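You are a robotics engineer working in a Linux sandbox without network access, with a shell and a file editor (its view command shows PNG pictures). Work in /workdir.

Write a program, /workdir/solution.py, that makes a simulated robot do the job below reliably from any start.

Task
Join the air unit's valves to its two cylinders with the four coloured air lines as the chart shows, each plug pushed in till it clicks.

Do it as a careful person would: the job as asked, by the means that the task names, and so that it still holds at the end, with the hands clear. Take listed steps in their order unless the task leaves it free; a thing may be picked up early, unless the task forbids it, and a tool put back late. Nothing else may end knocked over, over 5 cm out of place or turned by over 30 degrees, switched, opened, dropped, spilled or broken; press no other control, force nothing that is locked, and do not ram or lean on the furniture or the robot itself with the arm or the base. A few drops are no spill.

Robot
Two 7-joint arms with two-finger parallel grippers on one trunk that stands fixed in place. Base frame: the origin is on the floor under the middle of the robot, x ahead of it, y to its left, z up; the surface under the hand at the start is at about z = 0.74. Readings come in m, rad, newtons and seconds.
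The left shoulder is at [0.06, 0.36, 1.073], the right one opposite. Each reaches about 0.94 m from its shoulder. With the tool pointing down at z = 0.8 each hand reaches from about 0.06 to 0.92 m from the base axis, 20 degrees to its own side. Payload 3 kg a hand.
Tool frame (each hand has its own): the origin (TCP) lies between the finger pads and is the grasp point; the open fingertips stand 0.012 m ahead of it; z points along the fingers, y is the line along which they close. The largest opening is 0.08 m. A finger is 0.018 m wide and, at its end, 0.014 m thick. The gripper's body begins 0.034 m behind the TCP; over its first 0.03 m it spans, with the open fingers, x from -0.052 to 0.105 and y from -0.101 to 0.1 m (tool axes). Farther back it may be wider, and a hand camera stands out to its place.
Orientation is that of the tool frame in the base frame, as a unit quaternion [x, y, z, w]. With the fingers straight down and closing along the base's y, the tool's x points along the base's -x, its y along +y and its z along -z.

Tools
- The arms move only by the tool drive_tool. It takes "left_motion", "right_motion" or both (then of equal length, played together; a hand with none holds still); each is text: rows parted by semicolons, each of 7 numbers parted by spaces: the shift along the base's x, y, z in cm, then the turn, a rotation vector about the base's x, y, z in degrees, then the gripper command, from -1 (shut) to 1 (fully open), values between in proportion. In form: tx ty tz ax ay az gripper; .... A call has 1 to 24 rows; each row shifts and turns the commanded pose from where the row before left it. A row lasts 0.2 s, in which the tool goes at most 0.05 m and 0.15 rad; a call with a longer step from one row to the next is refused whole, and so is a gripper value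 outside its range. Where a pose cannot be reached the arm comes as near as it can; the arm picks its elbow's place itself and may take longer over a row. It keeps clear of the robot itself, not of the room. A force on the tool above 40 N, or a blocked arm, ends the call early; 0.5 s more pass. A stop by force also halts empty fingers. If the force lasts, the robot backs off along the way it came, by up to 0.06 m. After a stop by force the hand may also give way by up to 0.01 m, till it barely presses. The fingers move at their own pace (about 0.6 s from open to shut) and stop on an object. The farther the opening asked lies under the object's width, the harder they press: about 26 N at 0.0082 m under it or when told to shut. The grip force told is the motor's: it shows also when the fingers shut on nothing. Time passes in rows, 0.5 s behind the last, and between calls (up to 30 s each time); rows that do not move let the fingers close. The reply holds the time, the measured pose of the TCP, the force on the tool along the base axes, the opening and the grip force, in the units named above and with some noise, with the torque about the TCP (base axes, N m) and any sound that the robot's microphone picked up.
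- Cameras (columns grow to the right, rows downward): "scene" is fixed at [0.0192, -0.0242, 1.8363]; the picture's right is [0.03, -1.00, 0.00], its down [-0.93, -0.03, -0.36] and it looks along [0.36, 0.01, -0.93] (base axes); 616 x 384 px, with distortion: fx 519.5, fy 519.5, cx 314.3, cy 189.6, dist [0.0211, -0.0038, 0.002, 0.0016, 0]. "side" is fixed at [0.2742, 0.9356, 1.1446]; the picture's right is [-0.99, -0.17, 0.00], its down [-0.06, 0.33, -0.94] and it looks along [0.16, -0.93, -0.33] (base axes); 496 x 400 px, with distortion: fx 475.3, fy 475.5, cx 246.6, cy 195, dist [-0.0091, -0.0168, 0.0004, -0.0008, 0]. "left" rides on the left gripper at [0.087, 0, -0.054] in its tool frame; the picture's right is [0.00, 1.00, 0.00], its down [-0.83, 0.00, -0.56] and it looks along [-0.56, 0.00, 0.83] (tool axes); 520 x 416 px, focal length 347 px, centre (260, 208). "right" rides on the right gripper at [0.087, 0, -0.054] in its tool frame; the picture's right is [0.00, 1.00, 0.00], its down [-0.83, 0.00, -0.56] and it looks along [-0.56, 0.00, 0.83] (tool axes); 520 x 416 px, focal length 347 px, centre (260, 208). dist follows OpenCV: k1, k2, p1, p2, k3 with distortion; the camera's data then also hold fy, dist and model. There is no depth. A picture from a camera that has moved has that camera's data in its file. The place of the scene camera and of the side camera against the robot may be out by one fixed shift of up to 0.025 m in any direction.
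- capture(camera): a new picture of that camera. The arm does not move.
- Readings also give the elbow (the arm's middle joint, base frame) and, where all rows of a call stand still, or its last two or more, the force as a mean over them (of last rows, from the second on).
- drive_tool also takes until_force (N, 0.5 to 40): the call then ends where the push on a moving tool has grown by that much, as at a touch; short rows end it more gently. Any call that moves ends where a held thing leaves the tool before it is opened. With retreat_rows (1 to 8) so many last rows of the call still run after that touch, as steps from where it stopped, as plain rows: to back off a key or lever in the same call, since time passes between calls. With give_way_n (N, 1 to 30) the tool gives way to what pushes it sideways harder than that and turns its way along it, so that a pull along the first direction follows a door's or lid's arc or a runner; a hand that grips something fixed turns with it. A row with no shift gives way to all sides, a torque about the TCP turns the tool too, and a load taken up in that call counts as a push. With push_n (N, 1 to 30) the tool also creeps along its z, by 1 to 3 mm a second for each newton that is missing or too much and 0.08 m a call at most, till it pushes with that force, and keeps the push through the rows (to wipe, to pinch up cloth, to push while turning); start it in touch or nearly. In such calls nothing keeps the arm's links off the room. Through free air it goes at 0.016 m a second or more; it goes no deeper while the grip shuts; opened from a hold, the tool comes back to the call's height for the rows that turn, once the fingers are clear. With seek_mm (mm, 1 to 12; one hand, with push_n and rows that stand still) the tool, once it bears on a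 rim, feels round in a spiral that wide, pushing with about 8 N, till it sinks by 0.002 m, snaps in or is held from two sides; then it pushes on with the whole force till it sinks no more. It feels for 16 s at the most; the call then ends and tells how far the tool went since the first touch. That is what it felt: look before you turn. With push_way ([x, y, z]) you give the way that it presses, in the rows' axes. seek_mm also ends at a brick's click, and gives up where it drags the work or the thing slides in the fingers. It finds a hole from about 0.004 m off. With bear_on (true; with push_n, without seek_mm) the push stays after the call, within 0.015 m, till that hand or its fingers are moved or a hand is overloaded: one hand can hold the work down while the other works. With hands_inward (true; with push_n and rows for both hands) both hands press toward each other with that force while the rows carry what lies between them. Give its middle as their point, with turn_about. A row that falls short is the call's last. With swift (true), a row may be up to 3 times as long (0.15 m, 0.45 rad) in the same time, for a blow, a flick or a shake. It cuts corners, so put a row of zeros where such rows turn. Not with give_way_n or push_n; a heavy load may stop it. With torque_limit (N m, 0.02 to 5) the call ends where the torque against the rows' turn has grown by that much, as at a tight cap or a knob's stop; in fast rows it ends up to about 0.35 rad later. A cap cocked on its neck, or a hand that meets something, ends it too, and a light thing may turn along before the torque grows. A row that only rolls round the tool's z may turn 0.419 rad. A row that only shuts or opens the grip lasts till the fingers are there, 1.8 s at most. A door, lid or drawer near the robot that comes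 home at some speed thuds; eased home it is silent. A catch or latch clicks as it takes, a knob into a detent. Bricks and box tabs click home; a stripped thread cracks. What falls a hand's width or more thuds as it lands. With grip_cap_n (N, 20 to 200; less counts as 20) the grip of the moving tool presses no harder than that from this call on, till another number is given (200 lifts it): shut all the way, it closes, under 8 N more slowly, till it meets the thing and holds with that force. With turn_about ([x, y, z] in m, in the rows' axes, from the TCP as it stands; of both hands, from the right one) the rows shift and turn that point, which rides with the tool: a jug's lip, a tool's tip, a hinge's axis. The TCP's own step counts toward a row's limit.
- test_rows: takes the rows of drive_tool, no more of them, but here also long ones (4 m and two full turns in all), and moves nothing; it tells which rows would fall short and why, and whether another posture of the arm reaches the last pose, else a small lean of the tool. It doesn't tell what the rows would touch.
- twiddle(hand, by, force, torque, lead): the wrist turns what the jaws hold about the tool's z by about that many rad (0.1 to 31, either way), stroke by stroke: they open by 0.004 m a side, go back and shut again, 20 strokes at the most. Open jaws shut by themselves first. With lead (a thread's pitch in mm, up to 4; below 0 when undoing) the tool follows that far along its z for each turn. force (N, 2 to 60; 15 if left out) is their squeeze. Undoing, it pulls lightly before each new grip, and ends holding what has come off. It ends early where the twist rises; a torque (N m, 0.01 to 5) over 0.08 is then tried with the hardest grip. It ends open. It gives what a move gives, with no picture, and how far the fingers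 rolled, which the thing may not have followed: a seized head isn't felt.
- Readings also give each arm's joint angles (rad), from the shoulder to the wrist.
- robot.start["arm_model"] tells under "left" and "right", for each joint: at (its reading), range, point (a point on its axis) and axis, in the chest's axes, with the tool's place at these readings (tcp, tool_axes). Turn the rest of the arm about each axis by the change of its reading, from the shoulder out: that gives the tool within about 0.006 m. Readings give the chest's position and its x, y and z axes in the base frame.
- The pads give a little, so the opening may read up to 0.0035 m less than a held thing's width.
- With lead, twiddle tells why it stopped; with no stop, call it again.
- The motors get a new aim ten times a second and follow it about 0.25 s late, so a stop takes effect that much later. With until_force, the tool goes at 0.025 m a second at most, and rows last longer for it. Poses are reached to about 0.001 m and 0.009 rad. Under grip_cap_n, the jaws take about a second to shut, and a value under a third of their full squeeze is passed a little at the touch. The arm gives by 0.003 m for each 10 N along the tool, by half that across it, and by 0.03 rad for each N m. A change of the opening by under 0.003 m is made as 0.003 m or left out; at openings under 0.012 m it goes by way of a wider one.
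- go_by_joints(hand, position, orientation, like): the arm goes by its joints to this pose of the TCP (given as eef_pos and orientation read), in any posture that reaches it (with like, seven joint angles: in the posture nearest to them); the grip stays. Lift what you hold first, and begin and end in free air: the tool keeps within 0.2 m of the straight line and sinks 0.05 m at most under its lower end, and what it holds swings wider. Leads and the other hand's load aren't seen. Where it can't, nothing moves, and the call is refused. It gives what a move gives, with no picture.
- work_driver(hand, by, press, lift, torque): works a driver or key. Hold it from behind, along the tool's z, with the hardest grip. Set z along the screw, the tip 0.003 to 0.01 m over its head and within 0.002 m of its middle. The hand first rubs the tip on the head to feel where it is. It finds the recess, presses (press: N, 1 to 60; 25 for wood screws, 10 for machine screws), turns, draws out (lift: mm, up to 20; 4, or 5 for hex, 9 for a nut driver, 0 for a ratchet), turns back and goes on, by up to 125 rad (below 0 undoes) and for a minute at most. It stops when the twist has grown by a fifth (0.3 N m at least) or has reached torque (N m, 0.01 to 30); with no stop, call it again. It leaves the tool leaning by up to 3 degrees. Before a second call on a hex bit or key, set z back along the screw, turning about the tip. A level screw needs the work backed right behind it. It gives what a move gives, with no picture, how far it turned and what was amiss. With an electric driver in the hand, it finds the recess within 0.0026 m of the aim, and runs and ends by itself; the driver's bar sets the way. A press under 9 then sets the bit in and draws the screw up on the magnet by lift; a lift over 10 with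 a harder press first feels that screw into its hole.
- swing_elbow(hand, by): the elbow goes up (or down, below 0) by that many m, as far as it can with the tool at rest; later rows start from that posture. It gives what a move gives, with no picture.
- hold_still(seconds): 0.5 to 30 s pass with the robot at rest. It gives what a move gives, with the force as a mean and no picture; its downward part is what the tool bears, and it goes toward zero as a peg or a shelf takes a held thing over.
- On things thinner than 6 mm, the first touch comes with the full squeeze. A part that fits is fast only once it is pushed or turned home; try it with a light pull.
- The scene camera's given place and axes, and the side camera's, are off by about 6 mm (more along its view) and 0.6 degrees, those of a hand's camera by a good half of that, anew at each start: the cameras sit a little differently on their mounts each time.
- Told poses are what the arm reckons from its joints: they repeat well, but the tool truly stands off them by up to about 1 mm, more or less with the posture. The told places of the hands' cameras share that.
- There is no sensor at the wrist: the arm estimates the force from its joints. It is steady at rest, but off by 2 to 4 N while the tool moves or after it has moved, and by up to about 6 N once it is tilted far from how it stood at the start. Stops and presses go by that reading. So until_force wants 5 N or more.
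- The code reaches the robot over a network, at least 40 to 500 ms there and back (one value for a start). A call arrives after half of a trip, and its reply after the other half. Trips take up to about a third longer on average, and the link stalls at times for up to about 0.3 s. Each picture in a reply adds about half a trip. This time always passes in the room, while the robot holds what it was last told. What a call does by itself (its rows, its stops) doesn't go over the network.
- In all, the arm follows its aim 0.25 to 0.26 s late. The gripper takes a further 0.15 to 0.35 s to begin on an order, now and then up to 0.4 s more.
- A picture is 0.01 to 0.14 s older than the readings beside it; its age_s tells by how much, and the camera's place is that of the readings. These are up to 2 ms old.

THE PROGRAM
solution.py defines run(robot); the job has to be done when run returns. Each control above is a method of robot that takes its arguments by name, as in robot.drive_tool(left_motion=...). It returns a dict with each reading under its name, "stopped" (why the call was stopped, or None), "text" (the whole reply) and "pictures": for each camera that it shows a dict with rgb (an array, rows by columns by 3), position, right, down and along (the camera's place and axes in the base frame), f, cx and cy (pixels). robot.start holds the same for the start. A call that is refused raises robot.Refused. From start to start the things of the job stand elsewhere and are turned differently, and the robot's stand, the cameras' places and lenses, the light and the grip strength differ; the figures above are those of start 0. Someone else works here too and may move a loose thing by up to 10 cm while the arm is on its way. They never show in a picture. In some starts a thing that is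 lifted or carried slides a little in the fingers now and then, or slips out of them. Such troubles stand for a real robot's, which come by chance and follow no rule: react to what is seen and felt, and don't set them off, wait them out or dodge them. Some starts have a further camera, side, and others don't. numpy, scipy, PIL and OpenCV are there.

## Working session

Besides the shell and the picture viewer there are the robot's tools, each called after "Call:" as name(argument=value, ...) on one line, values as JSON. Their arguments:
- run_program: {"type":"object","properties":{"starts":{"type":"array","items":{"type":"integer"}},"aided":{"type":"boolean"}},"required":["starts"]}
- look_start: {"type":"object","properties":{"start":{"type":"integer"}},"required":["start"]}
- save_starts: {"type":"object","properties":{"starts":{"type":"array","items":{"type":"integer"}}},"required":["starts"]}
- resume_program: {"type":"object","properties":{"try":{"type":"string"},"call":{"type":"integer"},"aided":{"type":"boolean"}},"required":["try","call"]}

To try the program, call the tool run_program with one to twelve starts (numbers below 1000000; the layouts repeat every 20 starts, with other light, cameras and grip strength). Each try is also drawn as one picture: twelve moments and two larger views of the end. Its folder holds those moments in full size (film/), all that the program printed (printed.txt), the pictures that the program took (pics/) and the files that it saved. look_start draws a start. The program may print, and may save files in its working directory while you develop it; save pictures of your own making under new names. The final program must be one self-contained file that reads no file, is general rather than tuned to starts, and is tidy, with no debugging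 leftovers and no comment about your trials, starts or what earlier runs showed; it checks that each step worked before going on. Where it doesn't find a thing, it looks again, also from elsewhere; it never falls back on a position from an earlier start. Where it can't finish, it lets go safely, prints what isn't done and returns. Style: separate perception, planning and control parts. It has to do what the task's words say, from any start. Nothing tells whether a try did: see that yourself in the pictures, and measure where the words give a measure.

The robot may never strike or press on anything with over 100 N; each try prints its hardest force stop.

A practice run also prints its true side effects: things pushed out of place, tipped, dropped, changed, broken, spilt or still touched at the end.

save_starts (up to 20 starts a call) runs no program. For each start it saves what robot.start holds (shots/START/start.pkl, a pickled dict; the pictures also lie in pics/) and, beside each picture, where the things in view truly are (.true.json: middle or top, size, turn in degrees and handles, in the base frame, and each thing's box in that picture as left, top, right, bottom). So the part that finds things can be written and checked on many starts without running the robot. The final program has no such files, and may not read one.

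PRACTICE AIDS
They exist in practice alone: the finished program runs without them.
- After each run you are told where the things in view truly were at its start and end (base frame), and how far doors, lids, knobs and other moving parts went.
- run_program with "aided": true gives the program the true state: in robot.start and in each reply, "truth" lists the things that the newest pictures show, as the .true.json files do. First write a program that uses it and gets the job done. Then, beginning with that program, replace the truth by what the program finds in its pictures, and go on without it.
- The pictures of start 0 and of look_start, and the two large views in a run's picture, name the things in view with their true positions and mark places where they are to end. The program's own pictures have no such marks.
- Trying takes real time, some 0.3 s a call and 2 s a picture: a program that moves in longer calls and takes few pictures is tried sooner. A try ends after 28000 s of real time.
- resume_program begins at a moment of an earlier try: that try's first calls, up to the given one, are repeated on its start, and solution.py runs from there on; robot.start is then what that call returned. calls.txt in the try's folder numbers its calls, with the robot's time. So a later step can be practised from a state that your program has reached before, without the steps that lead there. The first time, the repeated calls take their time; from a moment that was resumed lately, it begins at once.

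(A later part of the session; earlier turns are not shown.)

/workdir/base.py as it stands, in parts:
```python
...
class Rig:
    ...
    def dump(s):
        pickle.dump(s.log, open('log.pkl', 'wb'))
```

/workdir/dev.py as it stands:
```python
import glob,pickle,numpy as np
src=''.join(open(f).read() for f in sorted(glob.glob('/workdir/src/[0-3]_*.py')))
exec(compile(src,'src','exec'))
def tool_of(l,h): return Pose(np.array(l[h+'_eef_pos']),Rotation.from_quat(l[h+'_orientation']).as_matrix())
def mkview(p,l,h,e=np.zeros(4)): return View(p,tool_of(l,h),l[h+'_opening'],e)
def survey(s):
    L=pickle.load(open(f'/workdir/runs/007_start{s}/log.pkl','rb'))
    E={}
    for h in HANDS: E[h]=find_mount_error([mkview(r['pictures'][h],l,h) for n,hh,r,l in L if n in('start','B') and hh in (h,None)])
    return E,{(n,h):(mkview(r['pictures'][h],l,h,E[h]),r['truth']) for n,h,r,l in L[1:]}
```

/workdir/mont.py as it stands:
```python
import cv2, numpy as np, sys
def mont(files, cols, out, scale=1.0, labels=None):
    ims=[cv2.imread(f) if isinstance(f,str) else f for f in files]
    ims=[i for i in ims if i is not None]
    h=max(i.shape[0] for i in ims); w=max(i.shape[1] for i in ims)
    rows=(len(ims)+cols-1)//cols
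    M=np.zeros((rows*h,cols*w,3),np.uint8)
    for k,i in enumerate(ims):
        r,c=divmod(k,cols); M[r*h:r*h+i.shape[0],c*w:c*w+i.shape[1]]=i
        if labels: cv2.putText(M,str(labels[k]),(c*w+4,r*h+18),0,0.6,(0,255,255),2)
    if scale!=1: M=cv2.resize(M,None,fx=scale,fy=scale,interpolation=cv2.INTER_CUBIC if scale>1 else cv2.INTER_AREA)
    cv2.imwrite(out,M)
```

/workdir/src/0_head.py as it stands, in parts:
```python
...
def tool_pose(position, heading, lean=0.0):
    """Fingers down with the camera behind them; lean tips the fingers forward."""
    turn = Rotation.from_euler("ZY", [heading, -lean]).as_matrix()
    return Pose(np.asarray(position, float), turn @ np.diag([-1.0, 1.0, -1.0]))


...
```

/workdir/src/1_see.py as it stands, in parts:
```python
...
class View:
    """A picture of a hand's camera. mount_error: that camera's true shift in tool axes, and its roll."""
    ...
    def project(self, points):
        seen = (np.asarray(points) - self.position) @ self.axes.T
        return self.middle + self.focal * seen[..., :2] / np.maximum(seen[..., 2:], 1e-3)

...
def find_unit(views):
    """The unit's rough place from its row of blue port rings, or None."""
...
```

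Call:
run_program(starts=[32,33,34,35,36,37,38,39], aided=true)

```text
start 32: the program ran to its end; ended at 69 s after 37 calls; force stops 0; side effects: au blue b is still touched; picture: runs/008_start32/film.png
truly, at the start (base frame, m): blue air line middle [0.301, -0.396, 0.743]; blue tube plug middle [0.392, -0.36, 0.747], turned -81.0 degrees; blue tube plug middle [0.398, -0.403, 0.747], turned -81.0 degrees; red air line middle [0.397, 0.307, 0.743]; red tube plug middle [0.472, 0.369, 0.747], turned -64.0 degrees; red tube plug middle [0.492, 0.33, 0.747], turned -64.0 degrees; yellow air line middle [0.507, 0.187, 0.747]; yellow tube plug middle [0.589, 0.231, 0.747], turned -67.0 degrees; yellow tube plug middle [0.607, 0.19, 0.747], turned -67.0 degrees; green air line middle [0.501, -0.528, 0.743]; green tube plug middle [0.564, -0.454, 0.747], turned -54.0 degrees; green tube plug middle [0.59, -0.489, 0.747], turned -54.0 degrees; air line chart middle [0.729, -0.096, 0.875], turned -84.0 degrees
truly, at the end (base frame, m): blue air line middle [0.313, 0.028, 0.751]; blue tube plug middle [0.394, 0.079, 0.747], turned -85.0 degrees; blue tube plug middle [0.415, -0.003, 0.783], turned -90.0 degrees; red air line middle [0.397, 0.307, 0.743]; red tube plug middle [0.472, 0.369, 0.747], turned -64.0 degrees; red tube plug middle [0.492, 0.33, 0.747], turned -64.0 degrees; yellow air line middle [0.507, 0.187, 0.747]; yellow tube plug middle [0.589, 0.231, 0.747], turned -67.0 degrees; yellow tube plug middle [0.607, 0.19, 0.747], turned -67.0 degrees; green air line middle [0.501, -0.528, 0.743]; green tube plug middle [0.564, -0.454, 0.747], turned -54.0 degrees; green tube plug middle [0.59, -0.489, 0.747], turned -54.0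 degrees; air line chart middle [0.729, -0.096, 0.875], turned -84.0 degrees
touch [ 0.3885 -0.4045  0.7532] stopped in row 12 (right hand): the force on the tool changed by as much as was asked; the commanded pose now lies on the row's line, as far along as the tool got [-1.2, 0.4, 1.1]
open 0.0129

start 33: the program ran to its end; ended at 73 s after 37 calls; force stops 0; side effects: au blue b is still touched; picture: runs/008_start33/film.png
truly, at the start (base frame, m): blue air line middle [0.329, -0.346, 0.743]; blue tube plug middle [0.427, -0.344, 0.747], turned -102.0 degrees; blue tube plug middle [0.417, -0.387, 0.747], turned -102.0 degrees; red air line middle [0.384, 0.263, 0.743]; red tube plug middle [0.466, 0.317, 0.747], turned -70.0 degrees; red tube plug middle [0.481, 0.275, 0.747], turned -70.0 degrees; yellow air line middle [0.526, 0.173, 0.743]; yellow tube plug middle [0.621, 0.196, 0.747], turned -89.0 degrees; yellow tube plug middle [0.621, 0.152, 0.747], turned -89.0 degrees; green air line middle [0.526, -0.518, 0.743]; green tube plug middle [0.622, -0.5, 0.747], turned -93.0 degrees; green tube plug middle [0.619, -0.544, 0.747], turned -93.0 degrees; air line chart middle [0.756, -0.143, 0.875], turned -103.0 degrees
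truly, at the end (base frame, m): blue air line middle [0.367, -0.01, 0.753]; blue tube plug middle [0.439, 0.074, 0.747], turned -64.0 degrees; blue tube plug middle [0.469, -0.052, 0.785], turned -90.0 degrees; red air line middle [0.384, 0.263, 0.743]; red tube plug middle [0.466, 0.317, 0.747], turned -70.0 degrees; red tube plug middle [0.481, 0.275, 0.747], turned -70.0 degrees; yellow air line middle [0.526, 0.173, 0.743]; yellow tube plug middle [0.621, 0.196, 0.747], turned -89.0 degrees; yellow tube plug middle [0.621, 0.152, 0.747], turned -89.0 degrees; green air line middle [0.526, -0.518, 0.743]; green tube plug middle [0.622, -0.5, 0.747], turned -93.0 degrees; green tube plug middle [0.619, -0.544, 0.747], turned -93.0 degrees; air line chart middle [0.756, -0.143, 0.875], turned -103.0 degrees
touch [ 0.4085 -0.386   0.7533] stopped in row 13 (right hand): the force on the tool changed by as much as was asked; the commanded pose now lies on the row's line, as far along as the tool got [0.4, -1.0, 2.1]
open 0.0129

start 34: the program ran to its end; ended at 68 s after 37 calls; force stops 0; side effects: au yellow a is still touched; picture: runs/008_start34/film.png
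truly, at the start (base frame, m): blue air line middle [0.529, -0.269, 0.743]; blue tube plug middle [0.607, -0.211, 0.747], turned -66.0 degrees; blue tube plug middle [0.625, -0.251, 0.747], turned -66.0 degrees; red air line middle [0.512, 0.399, 0.743]; red tube plug middle [0.594, 0.453, 0.747], turned -70.0 degrees; red tube plug middle [0.609, 0.412, 0.747], turned -70.0 degrees; yellow air line middle [0.29, 0.413, 0.743]; yellow tube plug middle [0.388, 0.412, 0.747], turned -103.0 degrees; yellow tube plug middle [0.377, 0.369, 0.747], turned -103.0 degrees; green air line middle [0.429, -0.222, 0.743]; green tube plug middle [0.519, -0.184, 0.747], turned -80.0 degrees; green tube plug middle [0.526, -0.227, 0.747], turned -80.0 degrees; air line chart middle [0.742, 0.121, 0.875], turned -75.0 degrees; tied tube coil middle [0.85, 0.51, 0.751], turned -160.0 degrees
truly, at the end (base frame, m): blue air line middle [0.529, -0.269, 0.743]; blue tube plug middle [0.607, -0.211, 0.747], turned -66.0 degrees; blue tube plug middle [0.625, -0.251, 0.747], turned -66.0 degrees; red air line middle [0.512, 0.399, 0.743]; red tube plug middle [0.594, 0.453, 0.747], turned -70.0 degrees; red tube plug middle [0.609, 0.412, 0.747], turned -70.0 degrees; yellow air line middle [0.313, 0.033, 0.751]; yellow tube plug middle [0.415, 0.073, 0.784], turned -91.0 degrees; yellow tube plug middle [0.388, -0.047, 0.747], turned -111.0 degrees; green air line middle [0.429, -0.222, 0.743]; green tube plug middle [0.519, -0.184, 0.747], turned -80.0 degrees; green tube plug middle [0.526, -0.227, 0.747], turned -80.0 degrees; air line chart middle [0.742, 0.121, 0.875], turned -75.0 degrees
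touch [0.3787 0.4132 0.753 ] stopped in row 13 (left hand): the force on the tool changed by as much as was asked; the commanded pose now lies on the row's line, as far along as the tool got [0.5, -1.1, 2.9]
open 0.0128

start 35: the program ran to its end; ended at 69 s after 37 calls; force stops 1, the hardest at 40 N; side effects: au blue b is still touched; picture: runs/008_start35/film.png
truly, at the start (base frame, m): blue air line middle [0.313, -0.37, 0.743]; blue tube plug middle [0.41, -0.38, 0.747], turned -109.0 degrees; blue tube plug middle [0.395, -0.422, 0.747], turned -109.0 degrees; red air line middle [0.451, 0.318, 0.743]; red tube plug middle [0.549, 0.313, 0.747], turned -106.0 degrees; red tube plug middle [0.536, 0.271, 0.747], turned -106.0 degrees; yellow air line middle [0.329, 0.209, 0.743]; yellow tube plug middle [0.425, 0.228, 0.747], turned -92.0 degrees; yellow tube plug middle [0.423, 0.184, 0.747], turned -92.0 degrees; green air line middle [0.279, -0.509, 0.743]; green tube plug middle [0.376, -0.494, 0.747], turned -95.0 degrees; green tube plug middle [0.372, -0.538, 0.747], turned -95.0 degrees; air line chart middle [0.765, -0.11, 0.875], turned -77.0 degrees
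truly, at the end (base frame, m): blue air line middle [0.313, -0.023, 0.752]; blue tube plug middle [0.391, 0.033, 0.747], turned -82.0 degrees; blue tube plug middle [0.416, -0.054, 0.783], turned -90.0 degrees; red air line middle [0.451, 0.318, 0.743]; red tube plug middle [0.549, 0.313, 0.747], turned -106.0 degrees; red tube plug middle [0.536, 0.271, 0.747], turned -106.0 degrees; yellow air line middle [0.329, 0.209, 0.743]; yellow tube plug middle [0.425, 0.228, 0.747], turned -92.0 degrees; yellow tube plug middle [0.423, 0.184, 0.747], turned -92.0 degrees; green air line middle [0.279, -0.509, 0.743]; green tube plug middle [0.376, -0.494, 0.747], turned -95.0 degrees; green tube plug middle [0.372, -0.538, 0.747], turned -95.0 degrees; air line chart middle [0.765, -0.11, 0.875], turned -77.0 degrees
touch [ 0.3871 -0.4187  0.7532] stopped in row 12 (right hand): the force on the tool passed its limit at 40 N (the readings are from after the stop); the commanded pose is now the measured one [0.2, -1.7, 0.6]
open 0.0127

start 36: the program ran to its end; ended at 86 s after 37 calls; force stops 0; side effects: au yellow a is still touched; picture: runs/008_start36/film.png
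truly, at the start (base frame, m): blue air line middle [0.559, -0.272, 0.743]; blue tube plug middle [0.634, -0.209, 0.747], turned -63.0 degrees; blue tube plug middle [0.654, -0.248, 0.747], turned -63.0 degrees; red air line middle [0.514, 0.524, 0.743]; red tube plug middle [0.612, 0.523, 0.747], turned -103.0 degrees; red tube plug middle [0.602, 0.48, 0.747], turned -103.0 degrees; yellow air line middle [0.357, 0.418, 0.743]; yellow tube plug middle [0.455, 0.406, 0.747], turned -110.0 degrees; yellow tube plug middle [0.439, 0.364, 0.747], turned -110.0 degrees; green air line middle [0.353, -0.345, 0.743]; green tube plug middle [0.448, -0.321, 0.747], turned -89.0 degrees; green tube plug middle [0.449, -0.365, 0.747], turned -89.0 degrees; air line chart middle [0.773, 0.134, 0.875], turned -82.0 degrees
truly, at the end (base frame, m): blue air line middle [0.559, -0.272, 0.743]; blue tube plug middle [0.634, -0.209, 0.747], turned -63.0 degrees; blue tube plug middle [0.654, -0.248, 0.747], turned -63.0 degrees; red air line middle [0.514, 0.524, 0.743]; red tube plug middle [0.612, 0.523, 0.747], turned -103.0 degrees; red tube plug middle [0.602, 0.48, 0.747], turned -103.0 degrees; yellow air line middle [0.366, 0.044, 0.752]; yellow tube plug middle [0.469, 0.071, 0.784], turned -90.0 degrees; yellow tube plug middle [0.446, -0.003, 0.747], turned -91.0 degrees; green air line middle [0.353, -0.345, 0.743]; green tube plug middle [0.448, -0.321, 0.747], turned -89.0 degrees; green tube plug middle [0.449, -0.365, 0.747], turned -89.0 degrees; air line chart middle [0.773, 0.134, 0.875], turned -82.0 degrees
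touch [0.4468 0.4084 0.7529] stopped in row 13 (left hand): the force on the tool changed by as much as was asked; the commanded pose now lies on the row's line, as far along as the tool got [0.5, -0.3, 0.4]
open 0.0128

start 37: the program ran to its end; ended at 70 s after 37 calls; force stops 0; side effects: au yellow a is still touched; picture: runs/008_start37/film.png
truly, at the start (base frame, m): blue air line middle [0.602, -0.332, 0.743]; blue tube plug middle [0.702, -0.335, 0.747], turned -129.0 degrees; blue tube plug middle [0.675, -0.369, 0.747], turned -129.0 degrees; red air line middle [0.389, 0.321, 0.743]; red tube plug middle [0.462, 0.386, 0.747], turned -61.0 degrees; red tube plug middle [0.483, 0.348, 0.747], turned -61.0 degrees; yellow air line middle [0.521, 0.297, 0.743]; yellow tube plug middle [0.619, 0.306, 0.747], turned -98.0 degrees; yellow tube plug middle [0.613, 0.263, 0.747], turned -98.0 degrees; green air line middle [0.419, -0.506, 0.743]; green tube plug middle [0.504, -0.458, 0.747], turned -74.0 degrees; green tube plug middle [0.516, -0.5, 0.747], turned -74.0 degrees; air line chart middle [0.753, -0.016, 0.875], turned -92.0 degrees
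truly, at the end (base frame, m): blue air line middle [0.602, -0.332, 0.743]; blue tube plug middle [0.702, -0.335, 0.747], turned -129.0 degrees; blue tube plug middle [0.675, -0.369, 0.747], turned -129.0 degrees; red air line middle [0.389, 0.321, 0.743]; red tube plug middle [0.462, 0.386, 0.747], turned -61.0 degrees; red tube plug middle [0.483, 0.348, 0.747], turned -61.0 degrees; yellow air line middle [0.411, -0.109, 0.752]; yellow tube plug middle [0.514, -0.078, 0.783], turned -90.0 degrees; yellow tube plug middle [0.489, -0.166, 0.747], turned -95.0 degrees; green air line middle [0.419, -0.506, 0.743]; green tube plug middle [0.504, -0.458, 0.747], turned -74.0 degrees; green tube plug middle [0.516, -0.5, 0.747], turned -74.0 degrees; air line chart middle [0.753, -0.016, 0.875], turned -92.0 degrees
touch [0.6111 0.307  0.7531] stopped in row 13 (left hand): the force on the tool changed by as much as was asked; the commanded pose now lies on the row's line, as far along as the tool got [0.6, 0.5, -0.1]
open 0.0126

start 38: the program ran to its end; ended at 85 s after 37 calls; force stops 0; side effects: au yellow a is still touched; picture: runs/008_start38/film.png
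truly, at the start (base frame, m): blue air line middle [0.493, -0.343, 0.743]; blue tube plug middle [0.592, -0.333, 0.747], turned -103.0 degrees; blue tube plug middle [0.583, -0.375, 0.747], turned -103.0 degrees; red air line middle [0.536, 0.229, 0.745]; red tube plug middle [0.612, 0.227, 0.747], turned -77.0 degrees; red tube plug middle [0.622, 0.184, 0.747], turned -77.0 degrees; yellow air line middle [0.459, 0.326, 0.743]; yellow tube plug middle [0.554, 0.302, 0.747], turned -117.0 degrees; yellow tube plug middle [0.534, 0.263, 0.747], turned -117.0 degrees; green air line middle [0.431, -0.409, 0.743]; green tube plug middle [0.528, -0.419, 0.747], turned -109.0 degrees; green tube plug middle [0.514, -0.461, 0.747], turned -109.0 degrees; air line chart middle [0.745, -0.098, 0.875], turned -82.0 degrees
truly, at the end (base frame, m): blue air line middle [0.493, -0.343, 0.743]; blue tube plug middle [0.592, -0.333, 0.747], turned -103.0 degrees; blue tube plug middle [0.583, -0.375, 0.747], turned -103.0 degrees; red air line middle [0.486, 0.32, 0.744]; red tube plug middle [0.334, 0.341, 0.747], turned 120.0 degrees; red tube plug middle [0.648, 0.352, 0.747], turned -57.0 degrees; yellow air line middle [0.313, -0.11, 0.752]; yellow tube plug middle [0.415, -0.079, 0.784], turned -89.0 degrees; yellow tube plug middle [0.393, -0.166, 0.747], turned -96.0 degrees; green air line middle [0.431, -0.409, 0.743]; green tube plug middle [0.528, -0.419, 0.747], turned -109.0 degrees; green tube plug middle [0.514, -0.461, 0.747], turned -109.0 degrees; air line chart middle [0.745, -0.098, 0.875], turned -82.0 degrees
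touch [0.5488 0.3057 0.7537] stopped in row 12 (left hand): the force on the tool changed by as much as was asked; the commanded pose now lies on the row's line, as far along as the tool got [0.0, 1.7, 0.5]
open 0.013

start 39: the program ran to its end; ended at 80 s after 37 calls; force stops 0; side effects: au blue b is still touched; picture: runs/008_start39/film.png
truly, at the start (base frame, m): blue air line middle [0.45, -0.386, 0.743]; blue tube plug middle [0.547, -0.398, 0.747], turned -113.0 degrees; blue tube plug middle [0.53, -0.438, 0.747], turned -113.0 degrees; red air line middle [0.509, 0.392, 0.743]; red tube plug middle [0.598, 0.351, 0.747], turned -128.0 degrees; red tube plug middle [0.571, 0.316, 0.747], turned -128.0 degrees; yellow air line middle [0.573, 0.173, 0.743]; yellow tube plug middle [0.67, 0.187, 0.747], turned -95.0 degrees; yellow tube plug middle [0.667, 0.143, 0.747], turned -95.0 degrees; green air line middle [0.357, -0.551, 0.743]; green tube plug middle [0.442, -0.503, 0.747], turned -73.0 degrees; green tube plug middle [0.454, -0.545, 0.747], turned -73.0 degrees; air line chart middle [0.694, -0.229, 0.875], turned -92.0 degrees
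truly, at the end (base frame, m): blue air line middle [0.357, -0.018, 0.752]; blue tube plug middle [0.423, 0.068, 0.747], turned -69.0 degrees; blue tube plug middle [0.464, -0.054, 0.782], turned -91.0 degrees; red air line middle [0.509, 0.392, 0.743]; red tube plug middle [0.598, 0.351, 0.747], turned -128.0 degrees; red tube plug middle [0.571, 0.316, 0.747], turned -128.0 degrees; yellow air line middle [0.573, 0.173, 0.743]; yellow tube plug middle [0.67, 0.187, 0.747], turned -95.0 degrees; yellow tube plug middle [0.667, 0.143, 0.747], turned -95.0 degrees; green air line middle [0.357, -0.551, 0.743]; green tube plug middle [0.442, -0.503, 0.747], turned -73.0 degrees; green tube plug middle [0.454, -0.545, 0.747], turned -73.0 degrees; air line chart middle [0.694, -0.229, 0.875], turned -92.0 degrees
touch [ 0.5217 -0.4353  0.7531] stopped in row 13 (right hand): the force on the tool changed by as much as was asked; the commanded pose now lies on the row's line, as far along as the tool got [-3.5, -2.3, -0.5]
open 0.0129
```

```bash
cd /workdir; python3 - <<'E'
import pickle,glob
R={}
for d in sorted(glob.glob('runs/008_*')):
    o=pickle.load(open(d+'/out.pkl','rb')); print(d,[round(x,3) for x in o['unit']],{c:len(p) for c,p in o['plugs'].items()})
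    for r in o['land']: R.setdefault(r[0],[]).append((d[-2:],*r[1:]))
for k,v in R.items():
    print(k)
    for r in v: print('  ',r)
E
```

```text
runs/008_start32 [0.442, -0.06, 0.74] {'red': 2, 'yellow': 2, 'green': 0, 'blue': 2}
runs/008_start33 [0.498, -0.11, 0.74] {'red': 2, 'yellow': 2, 'green': 2, 'blue': 2}
runs/008_start34 [0.443, 0.091, 0.74] {'red': 2, 'yellow': 2, 'green': 2, 'blue': 2}
runs/008_start35 [0.443, -0.11, 0.74] {'red': 2, 'yellow': 2, 'green': 2, 'blue': 2}
runs/008_start36 [0.496, 0.089, 0.74] {'red': 2, 'yellow': 2, 'green': 2, 'blue': 2}
runs/008_start37 [0.542, -0.059, 0.74] {'red': 2, 'yellow': 2, 'green': 2, 'blue': 2}
runs/008_start38 [0.446, -0.061, 0.74] {'red': 2, 'yellow': 2, 'green': 2, 'blue': 2}
runs/008_start39 [0.492, -0.111, 0.74] {'red': 2, 'yellow': 2, 'green': 2, 'blue': 2}
hang
   ('32', [-0.049, 0.08, 0.371], [-0.127, 0.047, 0.069], -179, 6, 2)
   ('32', [-0.07, 0.06, 0.37], [-0.148, 0.047, 0.066], 159, 7, 2)
   ('33', [-0.051, 0.079, 0.37], [-0.102, 0.063, 0.067], 168, 5, 2)
   ('33', [-0.07, 0.06, 0.369], [-0.112, 0.1, 0.065], 141, 6, 2)
   ('34', [-0.05, 0.081, 0.371], [-0.119, 0.028, 0.065], -172, 9, 2)
   ('34', [-0.07, 0.06, 0.371], [-0.12, 0.005, 0.065], 162, 16, 2)
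   ('35', [-0.051, 0.08, 0.369], [-0.106, 0.071, 0.063], -180, 3, 2)
   ('35', [-0.071, 0.061, 0.37], [-0.128, 0.063, 0.064], 156, 5, 2)
   ('36', [-0.051, 0.08, 0.369], [-0.13, 0.111, 0.065], 165, 8, 2)
   ('36', [-0.069, 0.061, 0.37], [-0.13, 0.097, 0.06], 144, 3, 2)
   ('37', [-0.049, 0.079, 0.37], [-0.098, 0.095, 0.061], 165, 6, 2)
   ('37', [-0.071, 0.06, 0.37], [-0.096, 0.099, 0.06], 141, 8, 2)
   ('38', [-0.051, 0.08, 0.37], [-0.155, 0.128, 0.073], 161, 15, 2)
   ('38', [-0.07, 0.061, 0.37], [-0.104, 0.159, 0.072], 131, 19, 2)
   ('39', [-0.049, 0.079, 0.371], [-0.076, 0.081, 0.065], 170, 11, 2)
   ('39', [-0.07, 0.06, 0.371], [-0.097, 0.149, 0.076], 136, 19, 2)
a
   ('32', [-0.037, -0.0, 0.051], [-0.047, 0.109, 0.007], 24, 90, 2)
   ('33', [-0.037, 0.0, 0.051], [-0.069, 0.115, 0.007], 29, 90, 2)
   ('34', [-0.037, -0.0, 0.05], [-0.047, 0.078, 0.007], 4, 90, 2)
   ('35', [-0.037, -0.001, 0.051], [-0.058, 0.071, 0.007], 10, 90, 2)
   ('36', [-0.037, -0.0, 0.05], [-0.065, 0.092, 0.007], 21, 90, 2)
   ('37', [-0.037, 0.0, 0.05], [-0.058, 0.103, 0.007], 22, 90, 2)
   ('38', [-0.037, -0.0, 0.05], [-0.057, 0.084, 0.007], 7, 90, 2)
   ('39', [-0.036, -0.001, 0.05], [-0.074, 0.104, 0.007], 24, 90, 2)
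b
   ('32', [-0.038, -0.0, 0.05], [-0.035, 0.126, 0.008], 32, 94, 2)
   ('33', [-0.038, -0.0, 0.051], [-0.054, 0.077, 0.007], 26, 90, 2)
   ('34', [-0.037, 0.0, 0.049], [-0.045, 0.119, 0.007], 25, 90, 2)
   ('35', [-0.037, 0.001, 0.05], [-0.06, 0.144, 0.007], 42, 90, 2)
   ('36', [-0.037, 0.0, 0.05], [-0.049, 0.091, 0.007], 22, 90, 2)
   ('37', [-0.038, 0.001, 0.05], [-0.047, 0.124, 0.007], 27, 90, 2)
   ('38', [-0.038, 0.001, 0.05], [-0.053, 0.104, 0.007], 18, 90, 2)
   ('39', [-0.037, -0.0, 0.05], [-0.098, 0.116, 0.007], 48, 90, 2)
c
   ('32', [-0.037, 0.0, 0.05], [-0.043, 0.129, 0.007], 34, 90, 2)
   ('33', [-0.037, -0.0, 0.05], [-0.044, 0.157, 0.007], 51, 91, 2)
   ('34', [-0.037, -0.001, 0.049], [-0.042, 0.15, 0.007], 41, 91, 2)
   ('35', [-0.037, -0.001, 0.05], [-0.093, 0.176, 0.007], 59, 90, 2)
   ('36', [-0.037, -0.0, 0.05], [-0.038, 0.151, 0.008], 52, 93, 2)
   ('37', [-0.037, 0.001, 0.051], [-0.04, 0.152, 0.007], 44, 91, 2)
   ('38', [-0.036, -0.001, 0.05], [-0.048, 0.104, 0.007], 26, 90, 2)
   ('39', [-0.037, 0.001, 0.051], [-0.054, 0.114, 0.007], 38, 90, 2)
d
   ('32', [-0.036, -0.0, 0.05], [-0.059, 0.101, 0.007], 13, 90, 2)
   ('33', [-0.037, -0.0, 0.051], [-0.051, 0.026, 0.007], -13, 90, 2)
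   ('34', [-0.037, -0.0, 0.05], [-0.036, 0.119, 0.008], 19, 94, 2)
   ('35', [-0.037, 0.0, 0.051], [-0.066, 0.114, 0.007], 25, 90, 2)
   ('36', [-0.037, 0.0, 0.051], [-0.073, 0.138, 0.007], 32, 90, 2)
   ('37', [-0.037, 0.0, 0.051], [-0.086, 0.167, 0.007], 43, 90, 2)
   ('38', [-0.037, 0.0, 0.05], [-0.077, 0.082, 0.007], 17, 90, 2)
   ('39', [-0.037, 0.001, 0.05], [-0.064, 0.128, 0.007], 26, 90, 2)
e
   ('32', [-0.037, 0.001, 0.05], [-0.077, 0.09, 0.007], 17, 90, 2)
   ('33', [-0.038, -0.0, 0.05], [-0.076, 0.102, 0.007], 20, 90, 2)
   ('34', [-0.037, 0.0, 0.05], [-0.073, 0.107, 0.007], 24, 90, 2)
   ('35', [-0.037, 0.001, 0.05], [-0.075, 0.078, 0.007], 19, 90, 2)
   ('36', [-0.037, 0.0, 0.05], [-0.039, 0.043, 0.008], -14, 94, 2)
   ('37', [-0.037, 0.0, 0.05], [-0.063, 0.13, 0.007], 24, 90, 2)
   ('38', [-0.037, -0.0, 0.051], [-0.086, 0.14, 0.007], 34, 90, 2)
   ('39', [-0.037, 0.001, 0.05], [-0.081, 0.082, 0.007], 16, 90, 2)
f
   ('32', [-0.038, 0.001, 0.05], [-0.048, 0.082, 0.007], 5, 90, 2)
   ('33', [-0.037, 0.0, 0.05], [-0.059, 0.127, 0.007], 26, 90, 2)
   ('34', [-0.037, -0.0, 0.05], [-0.055, 0.119, 0.007], 21, 90, 2)
   ('35', [-0.036, -0.0, 0.05], [-0.052, 0.086, 0.007], 8, 90, 2)
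   ('36', [-0.037, 0.0, 0.05], [-0.05, 0.073, 0.007], 1, 90, 2)
   ('37', [-0.037, 0.0, 0.05], [-0.053, 0.088, 0.007], 5, 90, 2)
   ('38', [-0.038, 0.0, 0.051], [-0.053, 0.086, 0.007], 6, 90, 2)
   ('39', [-0.037, 0.001, 0.05], [-0.069, 0.122, 0.007], 21, 90, 2)
```

View /workdir/runs/008_start38/film.png

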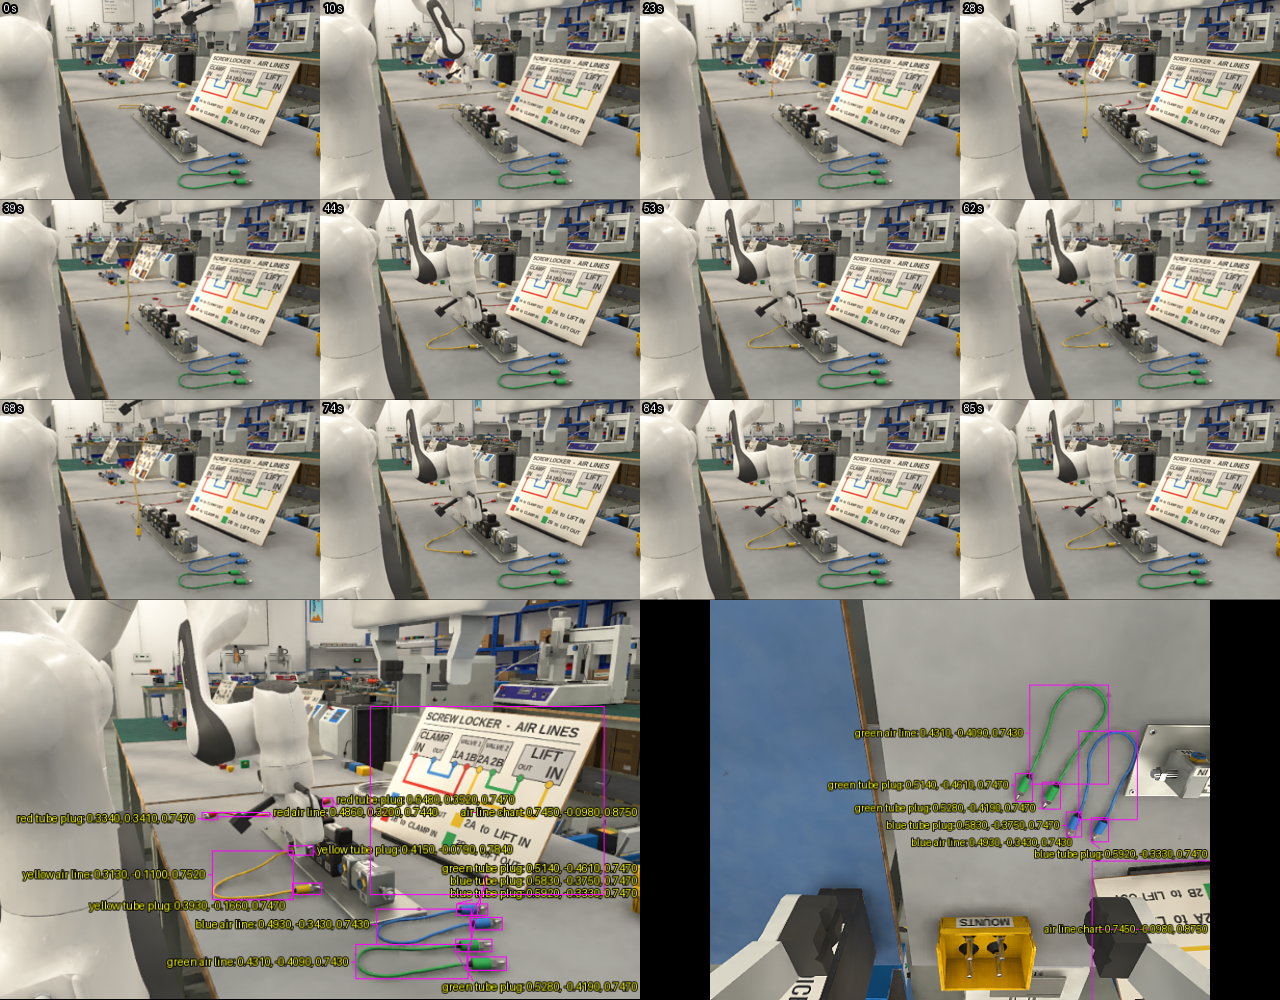

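```bash
cd /workdir; cat > t8.py <<'E'
from dev import *
from mont import mont
import json
ims=[];lab=[]
U={}
def top(vs,u):
    X,Y=np.meshgrid(np.arange(0.27,-0.30,-0.0016),np.arange(0.62,-0.62,-0.0016),indexing='ij')
    P=np.stack([X+u[0],Y+u[1],np.full_like(X,0.745)],-1); out=np.zeros(X.shape+(3,),np.float32)
    for v,m in zip(vs,(P[...,1]>0,P[...,1]<=0)):
        px=v.project(P).astype(np.float32); im=cv2.remap(v.rgb.astype(np.float32),px[...,0],px[...,1],cv2.INTER_LINEAR); out[m]=im[m]
    return (np.clip(out,0,1)**0.8*255).astype(np.uint8)[...,::-1].copy()
for s in range(20,40):
    d=glob.glob(f'runs/00[78]_start{s}')[0]; vs=[]
    for f in ('002_left','003_right'):
        j=json.load(open(f'{d}/pics/{f}.json')); j=j.get('camera',j); j['rgb']=cv2.imread(f'{d}/pics/{f}.png')[...,::-1]
        h=f[4:]; vs.append(View(j,tool_pose([0.33,0.3 if h=='left' else -0.3,1.1],0),0.08,np.zeros(4)))
    u=find_unit(vs).frame.position; u=[round((u[0]-0.443)/0.05)*0.05+0.4428,round((u[1]+0.01)/0.05)*0.05-0.0104]; U[s%20]=u
    ims.append(top(vs,u)); lab.append(f'{s%20} {u[0]:.2f} {u[1]:.2f}')
json.dump(U,open('v/units.json','w'))
mont(ims[:10],2,'v/a.png',1,lab[:10]); mont(ims[10:],2,'v/b.png',1,lab[10:])
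E
python3 t8.py
```

```text
(no output)
```

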